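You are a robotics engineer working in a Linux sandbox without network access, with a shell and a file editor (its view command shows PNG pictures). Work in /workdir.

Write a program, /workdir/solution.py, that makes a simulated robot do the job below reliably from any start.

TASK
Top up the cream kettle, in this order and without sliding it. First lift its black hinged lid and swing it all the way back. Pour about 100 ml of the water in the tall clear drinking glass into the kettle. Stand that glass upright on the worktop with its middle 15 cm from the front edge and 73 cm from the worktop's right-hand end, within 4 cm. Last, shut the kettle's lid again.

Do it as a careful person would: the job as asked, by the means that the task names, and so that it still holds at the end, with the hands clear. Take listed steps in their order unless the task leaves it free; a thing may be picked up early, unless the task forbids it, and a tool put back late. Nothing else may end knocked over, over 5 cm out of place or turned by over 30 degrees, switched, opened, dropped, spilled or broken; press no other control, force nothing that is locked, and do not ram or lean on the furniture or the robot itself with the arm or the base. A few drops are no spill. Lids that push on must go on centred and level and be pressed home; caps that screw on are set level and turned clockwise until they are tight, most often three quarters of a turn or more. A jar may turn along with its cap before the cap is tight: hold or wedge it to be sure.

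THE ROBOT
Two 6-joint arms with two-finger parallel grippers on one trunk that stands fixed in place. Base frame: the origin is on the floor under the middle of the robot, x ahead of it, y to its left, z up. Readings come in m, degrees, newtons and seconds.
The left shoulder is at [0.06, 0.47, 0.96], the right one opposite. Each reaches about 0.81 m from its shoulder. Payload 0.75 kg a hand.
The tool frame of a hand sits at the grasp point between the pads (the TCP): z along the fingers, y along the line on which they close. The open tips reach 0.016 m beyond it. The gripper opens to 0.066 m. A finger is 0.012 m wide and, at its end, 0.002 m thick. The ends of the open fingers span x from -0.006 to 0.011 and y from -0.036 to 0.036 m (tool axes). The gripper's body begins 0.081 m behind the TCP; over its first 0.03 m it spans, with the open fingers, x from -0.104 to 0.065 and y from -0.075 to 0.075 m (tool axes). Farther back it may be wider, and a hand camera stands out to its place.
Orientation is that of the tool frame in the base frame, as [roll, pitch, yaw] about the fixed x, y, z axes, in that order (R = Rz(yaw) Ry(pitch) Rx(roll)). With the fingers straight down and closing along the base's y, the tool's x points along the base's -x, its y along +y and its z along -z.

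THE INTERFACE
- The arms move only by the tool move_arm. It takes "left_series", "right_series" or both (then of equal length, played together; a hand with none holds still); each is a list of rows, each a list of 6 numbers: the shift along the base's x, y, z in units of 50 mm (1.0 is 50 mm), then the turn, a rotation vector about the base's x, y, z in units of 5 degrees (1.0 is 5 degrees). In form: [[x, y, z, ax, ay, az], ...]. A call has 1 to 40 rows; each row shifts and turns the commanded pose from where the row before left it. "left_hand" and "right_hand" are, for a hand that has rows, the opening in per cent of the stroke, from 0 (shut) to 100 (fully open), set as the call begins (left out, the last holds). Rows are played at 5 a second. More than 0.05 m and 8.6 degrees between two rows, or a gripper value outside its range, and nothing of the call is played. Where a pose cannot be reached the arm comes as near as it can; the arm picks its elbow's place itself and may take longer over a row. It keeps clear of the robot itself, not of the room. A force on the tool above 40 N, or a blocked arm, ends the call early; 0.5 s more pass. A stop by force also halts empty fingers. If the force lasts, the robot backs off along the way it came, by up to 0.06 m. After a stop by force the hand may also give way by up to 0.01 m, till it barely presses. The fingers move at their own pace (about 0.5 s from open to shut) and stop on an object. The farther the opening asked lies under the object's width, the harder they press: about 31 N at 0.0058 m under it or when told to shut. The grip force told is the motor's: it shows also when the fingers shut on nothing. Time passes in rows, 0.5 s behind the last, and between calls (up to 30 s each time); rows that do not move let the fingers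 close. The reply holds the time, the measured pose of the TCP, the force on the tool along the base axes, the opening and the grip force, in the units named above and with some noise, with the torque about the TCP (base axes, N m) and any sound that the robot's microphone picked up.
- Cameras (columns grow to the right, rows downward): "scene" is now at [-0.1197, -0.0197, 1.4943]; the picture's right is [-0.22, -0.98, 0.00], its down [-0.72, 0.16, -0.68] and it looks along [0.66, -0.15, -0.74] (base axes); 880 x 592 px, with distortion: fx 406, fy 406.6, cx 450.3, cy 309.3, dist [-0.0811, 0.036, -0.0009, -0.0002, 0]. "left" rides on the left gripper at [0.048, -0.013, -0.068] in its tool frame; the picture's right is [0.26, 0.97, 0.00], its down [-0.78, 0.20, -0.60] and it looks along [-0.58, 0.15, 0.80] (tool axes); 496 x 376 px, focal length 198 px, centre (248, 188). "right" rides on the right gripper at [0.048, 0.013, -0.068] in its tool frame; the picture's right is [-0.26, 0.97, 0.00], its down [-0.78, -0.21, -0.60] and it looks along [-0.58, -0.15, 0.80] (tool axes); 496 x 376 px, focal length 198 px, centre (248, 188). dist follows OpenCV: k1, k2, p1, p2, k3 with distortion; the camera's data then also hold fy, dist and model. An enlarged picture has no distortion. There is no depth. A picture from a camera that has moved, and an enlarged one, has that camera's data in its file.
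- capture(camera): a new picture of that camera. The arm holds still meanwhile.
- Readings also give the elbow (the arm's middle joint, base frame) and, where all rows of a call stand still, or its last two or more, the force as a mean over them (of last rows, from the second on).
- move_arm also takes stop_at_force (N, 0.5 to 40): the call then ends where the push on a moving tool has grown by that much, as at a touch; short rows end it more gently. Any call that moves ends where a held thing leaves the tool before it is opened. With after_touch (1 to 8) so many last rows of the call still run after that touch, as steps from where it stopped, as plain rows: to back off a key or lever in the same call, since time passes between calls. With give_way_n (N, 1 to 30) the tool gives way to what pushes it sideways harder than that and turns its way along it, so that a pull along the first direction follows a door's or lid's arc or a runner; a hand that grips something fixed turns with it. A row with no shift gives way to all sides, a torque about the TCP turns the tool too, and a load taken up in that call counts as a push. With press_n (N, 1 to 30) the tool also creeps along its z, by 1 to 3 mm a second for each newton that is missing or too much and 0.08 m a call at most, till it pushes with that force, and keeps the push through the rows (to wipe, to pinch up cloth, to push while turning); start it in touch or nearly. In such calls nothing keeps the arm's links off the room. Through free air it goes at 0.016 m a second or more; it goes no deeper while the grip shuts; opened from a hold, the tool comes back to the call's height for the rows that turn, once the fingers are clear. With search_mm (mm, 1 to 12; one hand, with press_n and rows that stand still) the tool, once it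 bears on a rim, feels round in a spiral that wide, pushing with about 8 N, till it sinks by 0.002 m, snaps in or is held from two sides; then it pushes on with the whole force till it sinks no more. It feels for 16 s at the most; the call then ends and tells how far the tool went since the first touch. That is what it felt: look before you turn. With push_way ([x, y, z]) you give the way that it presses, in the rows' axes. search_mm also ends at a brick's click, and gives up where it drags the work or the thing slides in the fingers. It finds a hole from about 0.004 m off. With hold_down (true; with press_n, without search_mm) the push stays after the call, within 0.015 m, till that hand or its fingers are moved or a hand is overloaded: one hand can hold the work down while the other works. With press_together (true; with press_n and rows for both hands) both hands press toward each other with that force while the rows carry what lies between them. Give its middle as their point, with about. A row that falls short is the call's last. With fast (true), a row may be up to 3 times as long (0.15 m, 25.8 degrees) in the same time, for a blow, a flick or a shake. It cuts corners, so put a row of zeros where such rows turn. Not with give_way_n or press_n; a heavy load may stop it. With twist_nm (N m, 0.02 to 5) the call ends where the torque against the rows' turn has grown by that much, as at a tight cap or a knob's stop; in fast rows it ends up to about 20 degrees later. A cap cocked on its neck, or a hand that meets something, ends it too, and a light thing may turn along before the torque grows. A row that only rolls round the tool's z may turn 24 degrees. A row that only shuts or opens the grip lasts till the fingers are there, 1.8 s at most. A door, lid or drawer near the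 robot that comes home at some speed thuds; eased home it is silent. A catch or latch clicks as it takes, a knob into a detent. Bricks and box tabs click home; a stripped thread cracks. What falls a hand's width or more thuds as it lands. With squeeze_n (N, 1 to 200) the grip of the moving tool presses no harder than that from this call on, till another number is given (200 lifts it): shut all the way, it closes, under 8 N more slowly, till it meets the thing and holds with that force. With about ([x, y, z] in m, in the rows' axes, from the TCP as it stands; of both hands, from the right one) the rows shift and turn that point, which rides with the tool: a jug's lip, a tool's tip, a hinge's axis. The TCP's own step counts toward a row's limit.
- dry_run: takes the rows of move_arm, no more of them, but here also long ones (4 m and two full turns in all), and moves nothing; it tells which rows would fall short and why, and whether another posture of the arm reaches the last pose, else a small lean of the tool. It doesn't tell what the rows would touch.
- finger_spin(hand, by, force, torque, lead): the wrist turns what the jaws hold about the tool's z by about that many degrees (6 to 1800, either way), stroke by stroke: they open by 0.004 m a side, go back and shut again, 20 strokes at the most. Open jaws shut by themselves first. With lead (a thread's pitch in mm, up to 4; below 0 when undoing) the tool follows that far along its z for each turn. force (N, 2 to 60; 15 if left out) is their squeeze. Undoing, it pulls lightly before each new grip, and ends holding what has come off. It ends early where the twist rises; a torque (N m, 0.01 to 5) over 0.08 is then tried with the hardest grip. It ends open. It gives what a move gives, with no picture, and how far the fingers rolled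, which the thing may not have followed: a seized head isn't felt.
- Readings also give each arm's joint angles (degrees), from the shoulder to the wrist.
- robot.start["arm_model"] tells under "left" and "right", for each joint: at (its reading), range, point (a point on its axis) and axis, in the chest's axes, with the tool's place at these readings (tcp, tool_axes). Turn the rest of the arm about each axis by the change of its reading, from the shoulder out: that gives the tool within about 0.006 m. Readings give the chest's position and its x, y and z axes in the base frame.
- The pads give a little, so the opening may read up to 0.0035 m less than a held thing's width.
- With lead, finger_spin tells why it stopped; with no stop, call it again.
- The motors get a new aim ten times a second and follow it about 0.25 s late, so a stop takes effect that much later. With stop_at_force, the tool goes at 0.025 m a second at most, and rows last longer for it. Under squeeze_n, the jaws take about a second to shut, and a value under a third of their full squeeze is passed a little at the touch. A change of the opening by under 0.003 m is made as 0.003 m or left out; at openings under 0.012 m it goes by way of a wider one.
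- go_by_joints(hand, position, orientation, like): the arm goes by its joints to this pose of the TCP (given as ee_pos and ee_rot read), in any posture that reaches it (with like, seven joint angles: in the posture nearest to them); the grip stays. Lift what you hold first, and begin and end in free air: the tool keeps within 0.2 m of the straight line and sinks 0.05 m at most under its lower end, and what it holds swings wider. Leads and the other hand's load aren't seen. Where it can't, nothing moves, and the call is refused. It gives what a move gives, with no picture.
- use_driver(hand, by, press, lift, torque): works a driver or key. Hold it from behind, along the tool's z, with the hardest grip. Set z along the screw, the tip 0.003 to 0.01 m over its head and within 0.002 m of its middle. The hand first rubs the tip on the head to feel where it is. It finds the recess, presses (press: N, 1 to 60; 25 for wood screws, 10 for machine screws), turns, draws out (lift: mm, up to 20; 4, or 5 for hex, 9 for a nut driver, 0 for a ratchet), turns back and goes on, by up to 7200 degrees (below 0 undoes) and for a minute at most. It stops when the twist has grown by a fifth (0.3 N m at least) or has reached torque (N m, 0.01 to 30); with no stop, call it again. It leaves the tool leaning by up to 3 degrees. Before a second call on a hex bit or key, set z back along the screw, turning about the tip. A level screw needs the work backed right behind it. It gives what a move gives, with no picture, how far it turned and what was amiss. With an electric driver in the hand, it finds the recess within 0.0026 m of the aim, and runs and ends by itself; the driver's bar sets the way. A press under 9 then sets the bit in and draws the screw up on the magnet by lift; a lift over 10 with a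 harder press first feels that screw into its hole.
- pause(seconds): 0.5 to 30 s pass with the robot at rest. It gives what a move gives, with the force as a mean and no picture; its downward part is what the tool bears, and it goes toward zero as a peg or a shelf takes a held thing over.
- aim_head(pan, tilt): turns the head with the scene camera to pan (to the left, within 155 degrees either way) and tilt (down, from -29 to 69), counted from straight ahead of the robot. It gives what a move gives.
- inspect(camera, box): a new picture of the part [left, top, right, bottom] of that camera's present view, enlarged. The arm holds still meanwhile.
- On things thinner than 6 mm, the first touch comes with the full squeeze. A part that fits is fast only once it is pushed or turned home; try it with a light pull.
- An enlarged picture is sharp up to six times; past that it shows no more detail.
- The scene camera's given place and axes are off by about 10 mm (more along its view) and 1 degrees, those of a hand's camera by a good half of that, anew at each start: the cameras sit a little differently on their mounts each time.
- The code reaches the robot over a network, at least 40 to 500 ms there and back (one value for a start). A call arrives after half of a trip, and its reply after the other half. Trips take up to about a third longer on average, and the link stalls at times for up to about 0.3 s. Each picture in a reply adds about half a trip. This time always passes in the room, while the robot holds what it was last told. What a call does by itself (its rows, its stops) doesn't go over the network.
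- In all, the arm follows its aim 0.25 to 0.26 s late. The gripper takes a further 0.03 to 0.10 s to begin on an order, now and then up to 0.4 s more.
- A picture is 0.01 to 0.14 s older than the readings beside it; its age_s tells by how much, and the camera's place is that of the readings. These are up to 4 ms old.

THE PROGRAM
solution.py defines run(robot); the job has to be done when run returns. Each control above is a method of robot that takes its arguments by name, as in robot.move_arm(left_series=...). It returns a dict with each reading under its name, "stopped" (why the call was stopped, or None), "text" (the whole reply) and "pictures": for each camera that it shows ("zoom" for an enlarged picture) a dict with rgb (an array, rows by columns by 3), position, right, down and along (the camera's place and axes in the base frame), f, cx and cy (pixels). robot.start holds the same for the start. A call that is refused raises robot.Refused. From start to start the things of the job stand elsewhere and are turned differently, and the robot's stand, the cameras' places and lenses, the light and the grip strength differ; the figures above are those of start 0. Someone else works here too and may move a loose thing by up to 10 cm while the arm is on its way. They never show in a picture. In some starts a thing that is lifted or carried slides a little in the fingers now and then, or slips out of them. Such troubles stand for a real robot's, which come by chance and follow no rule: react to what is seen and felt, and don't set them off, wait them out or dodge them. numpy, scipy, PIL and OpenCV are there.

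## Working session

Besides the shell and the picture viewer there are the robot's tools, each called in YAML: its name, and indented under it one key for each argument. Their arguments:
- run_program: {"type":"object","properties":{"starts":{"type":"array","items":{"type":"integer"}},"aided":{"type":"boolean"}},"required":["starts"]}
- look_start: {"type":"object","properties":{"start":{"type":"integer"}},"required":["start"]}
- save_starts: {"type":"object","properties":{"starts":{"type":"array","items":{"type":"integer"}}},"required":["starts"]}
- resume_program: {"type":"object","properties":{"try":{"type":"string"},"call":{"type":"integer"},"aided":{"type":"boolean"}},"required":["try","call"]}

Start 0 reads:
clock: 0.0
left_ee_pos: [0.3008, 0.4703, 1.158]
left_ee_rot: [-179.9, -0.4, 179.9]
left_ft_force: [0.1, -1.0, 0.1]
left_ft_torque: [0.04, 0.05, 0.05]
left_gripper_width: 0.066
left_grasp_force: 0.0
left_joint angles: [-0.1, -19.2, 0.0, 90.8, 0.1, 108.8, -0.2]
left_elbow: [0.0179, 0.4702, 1.2632]
right_ee_pos: [0.3007, -0.4706, 1.1584]
right_ee_rot: [180.0, -0.4, 180.0]
right_ft_force: [0.4, 0.4, -0.7]
right_ft_torque: [-0.02, 0.01, 0.01]
right_gripper_width: 0.066
right_grasp_force: 0.1
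right_joint angles: [-0.1, -19.2, 0.0, 90.7, 0.0, 108.9, -0.2]
right_elbow: [0.0179, -0.47, 1.263]
chest position: [-0.0001, 0.0002, 0.9601]
chest axes: [[1.0, 0.0, 0.0], [0.0, 1.0, 0.0], [0.0, 0.0, 1.0]]
head pan, tilt: [-12.7, 47.5]
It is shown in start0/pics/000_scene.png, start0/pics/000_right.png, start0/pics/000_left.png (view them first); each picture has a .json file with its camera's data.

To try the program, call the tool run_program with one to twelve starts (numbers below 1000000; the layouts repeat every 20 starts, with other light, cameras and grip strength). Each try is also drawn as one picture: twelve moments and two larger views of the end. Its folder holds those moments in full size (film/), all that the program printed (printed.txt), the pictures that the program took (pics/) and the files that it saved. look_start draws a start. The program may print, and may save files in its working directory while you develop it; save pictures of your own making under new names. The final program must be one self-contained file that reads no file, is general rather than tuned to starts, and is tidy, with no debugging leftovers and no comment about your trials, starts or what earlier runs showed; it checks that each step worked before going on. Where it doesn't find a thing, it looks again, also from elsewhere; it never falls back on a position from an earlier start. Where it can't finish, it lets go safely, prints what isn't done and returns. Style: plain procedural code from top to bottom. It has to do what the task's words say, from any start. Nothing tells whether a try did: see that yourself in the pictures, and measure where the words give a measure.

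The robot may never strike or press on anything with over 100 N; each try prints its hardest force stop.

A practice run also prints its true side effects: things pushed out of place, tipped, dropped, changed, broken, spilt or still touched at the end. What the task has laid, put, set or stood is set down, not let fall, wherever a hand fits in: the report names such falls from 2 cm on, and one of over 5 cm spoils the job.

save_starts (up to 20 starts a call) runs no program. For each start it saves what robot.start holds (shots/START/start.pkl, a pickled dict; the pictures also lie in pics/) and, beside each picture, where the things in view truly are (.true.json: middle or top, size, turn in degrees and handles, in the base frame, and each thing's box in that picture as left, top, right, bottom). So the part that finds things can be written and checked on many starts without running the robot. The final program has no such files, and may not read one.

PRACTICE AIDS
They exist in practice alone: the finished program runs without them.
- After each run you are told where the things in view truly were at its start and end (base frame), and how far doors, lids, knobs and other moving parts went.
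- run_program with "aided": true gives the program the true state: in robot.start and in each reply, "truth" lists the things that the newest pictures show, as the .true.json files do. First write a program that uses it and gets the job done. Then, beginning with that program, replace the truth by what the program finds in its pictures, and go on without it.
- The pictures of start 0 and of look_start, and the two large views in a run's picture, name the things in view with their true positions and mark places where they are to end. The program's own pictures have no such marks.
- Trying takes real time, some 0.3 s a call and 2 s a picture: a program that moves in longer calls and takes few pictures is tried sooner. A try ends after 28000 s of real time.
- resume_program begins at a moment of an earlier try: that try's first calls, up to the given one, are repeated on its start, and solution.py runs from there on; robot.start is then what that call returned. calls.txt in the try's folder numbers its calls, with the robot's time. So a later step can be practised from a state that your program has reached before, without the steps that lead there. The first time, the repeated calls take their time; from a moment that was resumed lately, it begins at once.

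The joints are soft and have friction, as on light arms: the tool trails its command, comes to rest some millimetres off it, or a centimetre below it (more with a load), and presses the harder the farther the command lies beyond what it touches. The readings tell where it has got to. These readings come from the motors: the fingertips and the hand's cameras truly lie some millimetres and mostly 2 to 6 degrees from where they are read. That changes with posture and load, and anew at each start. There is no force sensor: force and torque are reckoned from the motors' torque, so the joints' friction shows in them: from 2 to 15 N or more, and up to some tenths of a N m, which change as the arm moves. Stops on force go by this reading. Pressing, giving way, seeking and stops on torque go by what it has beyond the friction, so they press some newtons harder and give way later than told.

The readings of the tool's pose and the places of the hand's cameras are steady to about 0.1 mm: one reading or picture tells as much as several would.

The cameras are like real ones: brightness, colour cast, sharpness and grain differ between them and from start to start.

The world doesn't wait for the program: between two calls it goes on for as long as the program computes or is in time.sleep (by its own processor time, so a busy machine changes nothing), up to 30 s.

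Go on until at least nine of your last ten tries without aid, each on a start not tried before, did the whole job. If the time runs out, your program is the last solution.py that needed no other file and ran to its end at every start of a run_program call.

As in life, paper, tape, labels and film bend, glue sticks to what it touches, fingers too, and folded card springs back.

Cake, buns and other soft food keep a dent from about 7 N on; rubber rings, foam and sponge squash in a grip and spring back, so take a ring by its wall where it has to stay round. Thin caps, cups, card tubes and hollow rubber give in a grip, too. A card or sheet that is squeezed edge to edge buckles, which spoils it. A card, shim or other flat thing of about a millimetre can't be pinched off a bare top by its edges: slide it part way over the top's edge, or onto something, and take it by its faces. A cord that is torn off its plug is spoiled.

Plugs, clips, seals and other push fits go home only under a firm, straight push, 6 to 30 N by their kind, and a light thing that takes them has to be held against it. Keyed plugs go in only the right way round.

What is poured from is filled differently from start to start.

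```bash
cd /workdir && ls -laR . | head -50 && cat start0/pics/*.json && nproc && free -g && python3 -c "import sys, numpy, scipy, cv2, PIL; print(sys.version, numpy.__version__, scipy.__version__, cv2.__version__)"
```

```text
.:
total 16
drwxr-xr-x  4 agent agent 4096 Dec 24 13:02 .
drwxr-xr-x 22 root  root  4096 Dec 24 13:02 ..
drwxr-xr-x  2 agent agent 4096 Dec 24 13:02 pics
drwxr-xr-x  3 agent agent 4096 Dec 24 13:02 start0

./pics:
total 8
drwxr-xr-x 2 agent agent 4096 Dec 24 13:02 .
drwxr-xr-x 4 agent agent 4096 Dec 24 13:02 ..

./start0:
total 12
drwxr-xr-x 3 agent agent 4096 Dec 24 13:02 .
drwxr-xr-x 4 agent agent 4096 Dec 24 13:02 ..
drwxr-xr-x 2 agent agent 4096 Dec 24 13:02 pics

./start0/pics:
total 1524
drwxr-xr-x 2 agent agent   4096 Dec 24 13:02 .
drwxr-xr-x 3 agent agent   4096 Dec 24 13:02 ..
-rw-r--r-- 1 agent agent    196 Jan  1  1970 000_left.json
-rw-r--r-- 1 agent agent 311949 Jan  1  1970 000_left.png
-rw-r--r-- 1 agent agent    200 Jan  1  1970 000_right.json
-rw-r--r-- 1 agent agent 305396 Jan  1  1970 000_right.png
-rw-r--r-- 1 agent agent    280 Jan  1  1970 000_scene.json
-rw-r--r-- 1 agent agent 915455 Jan  1  1970 000_scene.png
{"position": [0.2548, 0.4574, 1.225], "right": [-0.2525, 0.9676, -0.0003], "down": [0.781, 0.204, 0.5904], "along": [0.5713, 0.1489, -0.8071], "f": 197.8, "cx": 248.0, "cy": 188.0, "age_s": 0.031}{"position": [0.2539, -0.4573, 1.2269], "right": [0.2578, 0.9661, -0.0033], "down": [0.7799, -0.2062, 0.5911], "along": [0.5704, -0.155, -0.8066], "f": 197.8, "cx": 248.0, "cy": 188.0, "age_s": 0.041}{"position": [-0.1197, -0.0197, 1.4943], "right": [-0.2201, -0.9755, 0.0], "down": [-0.7193, 0.1623, -0.6754], "along": [0.6589, -0.1487, -0.7374], "f": 406.0, "cx": 450.3, "cy": 309.3, "fy": 406.6, "dist": [-0.0811, 0.036, -0.0009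, -0.0002, 0], "model": "radial", "age_s": 0.055}2
               total        used        free      shared  buff/cache   available
Mem:               3           0           3           0           0           3
Swap:              0           0           0
3.13.15 (main, Aug  5 2026, 12:25:43) [GCC 15.3.0] 2.3.5 1.16.1 4.12.0
```

View /workdir/start0/pics/000_scene.png

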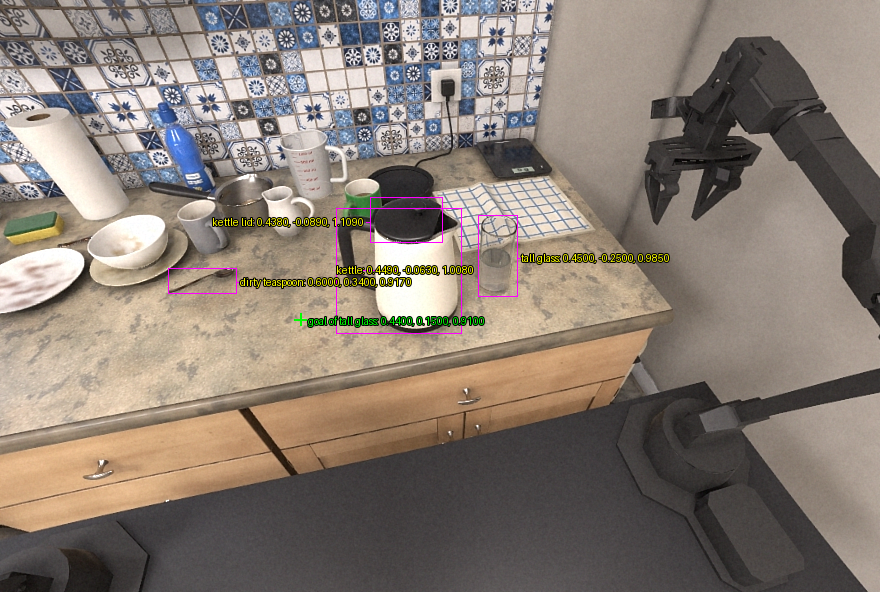

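View /workdir/start0/pics/000_right.png

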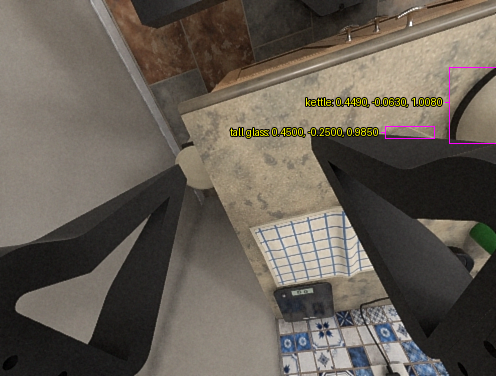

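View /workdir/start0/pics/000_left.png

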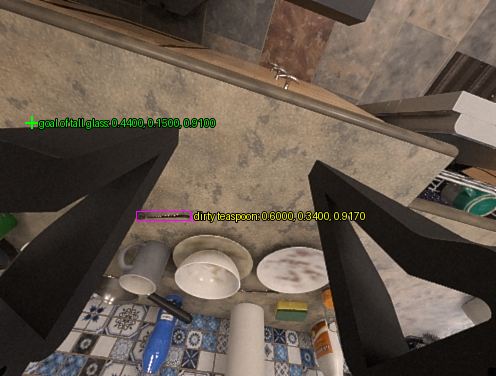

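save_starts:
  starts: [0,1,2,3,4,5,6,7,8,9,10,11,12,13,14,15,16,17,18,19]

```text
shots/0: start.pkl, pics/000_scene.true.json, pics/000_right.true.json, pics/000_left.true.json
shots/1: start.pkl, pics/000_scene.true.json, pics/000_right.true.json, pics/000_left.true.json
shots/2: start.pkl, pics/000_scene.true.json, pics/000_right.true.json, pics/000_left.true.json
shots/3: start.pkl, pics/000_scene.true.json, pics/000_right.true.json, pics/000_left.true.json
shots/4: start.pkl, pics/000_scene.true.json, pics/000_right.true.json, pics/000_left.true.json
shots/5: start.pkl, pics/000_scene.true.json, pics/000_right.true.json, pics/000_left.true.json
shots/6: start.pkl, pics/000_scene.true.json, pics/000_right.true.json, pics/000_left.true.json
shots/7: start.pkl, pics/000_scene.true.json, pics/000_right.true.json, pics/000_left.true.json
shots/8: start.pkl, pics/000_scene.true.json, pics/000_right.true.json, pics/000_left.true.json
shots/9: start.pkl, pics/000_scene.true.json, pics/000_right.true.json, pics/000_left.true.json
shots/10: start.pkl, pics/000_scene.true.json, pics/000_right.true.json, pics/000_left.true.json
shots/11: start.pkl, pics/000_scene.true.json, pics/000_right.true.json, pics/000_left.true.json
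shots/12: start.pkl, pics/000_scene.true.json, pics/000_right.true.json, pics/000_left.true.json
shots/13: start.pkl, pics/000_scene.true.json, pics/000_right.true.json, pics/000_left.true.json
shots/14: start.pkl, pics/000_scene.true.json, pics/000_right.true.json, pics/000_left.true.json
shots/15: start.pkl, pics/000_scene.true.json, pics/000_right.true.json, pics/000_left.true.json
shots/16: start.pkl, pics/000_scene.true.json, pics/000_right.true.json, pics/000_left.true.json
shots/17: start.pkl, pics/000_scene.true.json, pics/000_right.true.json, pics/000_left.true.json
shots/18: start.pkl, pics/000_scene.true.json, pics/000_right.true.json, pics/000_left.true.json
shots/19: start.pkl, pics/000_scene.true.json, pics/000_right.true.json, pics/000_left.true.json
```

```bash
cd /workdir && ls -R shots/0 && cat shots/0/pics/000_scene.true.json && python3 -c "
import pickle
d=pickle.load(open('shots/0/start.pkl','rb'))
for k,v in d.items():
    if k=='pictures':
        for c,p in v.items(): print(c,{a:(b if a!='rgb' else b.shape) for a,b in p.items()})
    else: print(k,repr(v))
"
```

```text
shots/0:
pics
start.pkl

shots/0/pics:
000_left.json
000_left.png
000_left.true.json
000_right.json
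000_right.png
000_right.true.json
000_scene.json
000_scene.png
000_scene.true.json
{"time_s": 0.0, "things": [{"name": "kettle lid", "centre": [0.438, -0.089, 1.109], "handles": [[0.432, -0.104, 1.132]], "moves": "turns", "axis": [-0.93, 0.38, 0.0], "pivot": [0.46, -0.035, 1.109], "now": -0.0, "shut_open": [0.0, 82.0], "box": [370, 197, 442, 242]}, {"name": "tall glass", "centre": [0.45, -0.25, 0.985], "size": [0.064, 0.062, 0.15], "yaw": -62.0, "tilt": 0, "foot_top_z": [0.91, 1.06], "box": [478, 215, 517, 296]}, {"name": "kettle", "centre": [0.449, -0.063, 1.008], "size": [0.219, 0.156, 0.196], "yaw": 68.0, "tilt": 0, "foot_top_z": [0.91, 1.106], "handles": [[0.484, 0.024, 1.023]], "box": [336, 208, 461, 333]}, {"name": "deep worktop", "top": [0.67, 0.12, 0.91], "size": [1.36, 0.7], "yaw": -90.0}, {"name": "dirty teaspoon", "centre": [0.6, 0.34, 0.917], "size": [0.14, 0.029, 0.014], "yaw": -78.0, "tilt": 0, "foot_top_z": [0.91, 0.924], "handles": [[0.596, 0.359, 0.917]], "box": [168, 268, 236, 293]}]}stopped None
text 'clock: 0.0\nleft_ee_pos: [0.3008, 0.4703, 1.158]\nleft_ee_rot: [-179.9, -0.4, 179.9]\nleft_ft_force: [0.1, -1.0, 0.1]\nleft_ft_torque: [0.04, 0.05, 0.05]\nleft_gripper_width: 0.066\nleft_grasp_force: 0.0\nleft_joint angles: [-0.1, -19.2, 0.0, 90.8, 0.1, 108.8, -0.2]\nleft_elbow: [0.0179, 0.4702, 1.2632]\nright_ee_pos: [0.3007, -0.4706, 1.1584]\nright_ee_rot: [180.0, -0.4, 180.0]\nright_ft_force: [0.4, 0.4, -0.7]\nright_ft_torque: [-0.02, 0.01, 0.01]\nright_gripper_width: 0.066\nright_grasp_force: 0.1\nright_joint angles: [-0.1, -19.2, 0.0, 90.7, 0.0, 108.9, -0.2]\nright_elbow: [0.0179, -0.47, 1.263]\nchest position: [-0.0001, 0.0002, 0.9601]\nchest axes: [[1.0, 0.0, 0.0], [0.0, 1.0, 0.0], [0.0, 0.0, 1.0]]\nhead pan, tilt: [-12.7, 47.5]'
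clock 0.0
left_ee_pos [0.3008, 0.4703, 1.158]
left_ee_rot [-179.9, -0.4, 179.9]
left_ft_force [0.1, -1.0, 0.1]
left_ft_torque [0.04, 0.05, 0.05]
left_gripper_width 0.066
left_grasp_force 0.0
left_joint angles [-0.1, -19.2, 0.0, 90.8, 0.1, 108.8, -0.2]
left_elbow [0.0179, 0.4702, 1.2632]
right_ee_pos [0.3007, -0.4706, 1.1584]
right_ee_rot [180.0, -0.4, 180.0]
right_ft_force [0.4, 0.4, -0.7]
right_ft_torque [-0.02, 0.01, 0.01]
right_gripper_width 0.066
right_grasp_force 0.1
right_joint angles [-0.1, -19.2, 0.0, 90.7, 0.0, 108.9, -0.2]
right_elbow [0.0179, -0.47, 1.263]
chest position [-0.0001, 0.0002, 0.9601]
chest axes [[1.0, 0.0, 0.0], [0.0, 1.0, 0.0], [0.0, 0.0, 1.0]]
head pan, tilt [-12.7, 47.5]
scene {'position': array([-0.1197, -0.0197,  1.4943]), 'right': array([-0.2201, -0.9755,  0.    ]), 'down': array([-0.7193,  0.1623, -0.6754]), 'along': array([ 0.6589, -0.1487, -0.7374]), 'f': 406.0, 'cx': 450.3, 'cy': 309.3, 'fy': 406.6, 'dist': array([-0.0811,  0.036 , -0.0009, -0.0002,  0.    ]), 'model': 'radial', 'age_s': 0.055, 'rgb': (592, 880, 3)}
right {'position': array([ 0.2539, -0.4573,  1.2269]), 'right': array([ 0.2578,  0.9661, -0.0033]), 'down': array([ 0.7799, -0.2062,  0.5911]), 'along': array([ 0.5704, -0.155 , -0.8066]), 'f': 197.8, 'cx': 248.0, 'cy': 188.0, 'age_s': 0.041, 'rgb': (376, 496, 3)}
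left {'position': array([0.2548, 0.4574, 1.225 ]), 'right': array([-2.525e-01,  9.676e-01, -3.000e-04]), 'down': array([0.781 , 0.204 , 0.5904]), 'along': array([ 0.5713,  0.1489, -0.8071]), 'f': 197.8, 'cx': 248.0, 'cy': 188.0, 'age_s': 0.031, 'rgb': (376, 496, 3)}
arm_model {'left': {'at': [-0.09, -19.21, 0.0, 90.79, 0.08, 108.83, -0.24], 'range': [[-175.0, 175.0], [-104.0, 70.0], [0.0, 0.0], [2.0, 178.0], [-175.0, 175.0], [-105.0, 126.0], [-175.0, 175.0]], 'point': [[0.06, 0.47, -0.048], [0.06, 0.47, 0.0], [0.06, 0.47, 0.0], [0.0175, 0.4699, 0.3029], [0.2073, 0.4702, 0.3661], [0.3022, 0.4704, 0.3977], [0.3014, 0.4703, 0.2929]], 'axis': [[0.0, 0.0, -1.0], [-0.0016, 1.0, 0.0], [0.0, 0.0, 0.0], [-0.0016, 1.0, 0.0], [-0.9488, -0.0016, -0.316], [-0.0012, 1.0, -0.0013], [0.0072, 0.0013, 1.0]], 'slides': [False, False, False, False, False, False, False], 'tcp': [0.3008, 0.4701, 0.1979], 'tool_axes': [[-1.0, 0.0022, 0.0064], [0.0022, 1.0, -0.0013], [-0.0064, -0.0013, -1.0]]}, 'right': {'at': [-0.12, -19.2, 0.0, 90.69, -0.03, 108.92, -0.16], 'range': [[-175.0, 175.0], [-104.0, 70.0], [0.0, 0.0], [2.0, 178.0], [-175.0, 175.0], [-105.0, 126.0], [-175.0, 175.0]], 'point': [[0.06, -0.47, -0.0481], [0.06, -0.47, 0.0], [0.06, -0.47, 0.0], [0.0176, -0.4699, 0.3029], [0.2073, -0.4703, 0.3664], [0.3021, -0.4705, 0.3981], [0.3013, -0.4705, 0.2934]], 'axis': [[0.0, 0.0, 1.0], [0.0021, 1.0, 0.0], [0.0, 0.0, 0.0], [0.0021, 1.0, 0.0], [0.9483, -0.002, 0.3175], [0.0022, 1.0, -0.0005], [-0.0071, -0.0005, -1.0]], 'slides': [False, False, False, False, False, False, False], 'tcp': [0.3007, -0.4706, 0.1984], 'tool_axes': [[-1.0, 0.0001, 0.0063], [0.0001, 1.0, -0.0005], [-0.0063, -0.0005, -1.0]]}}
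```

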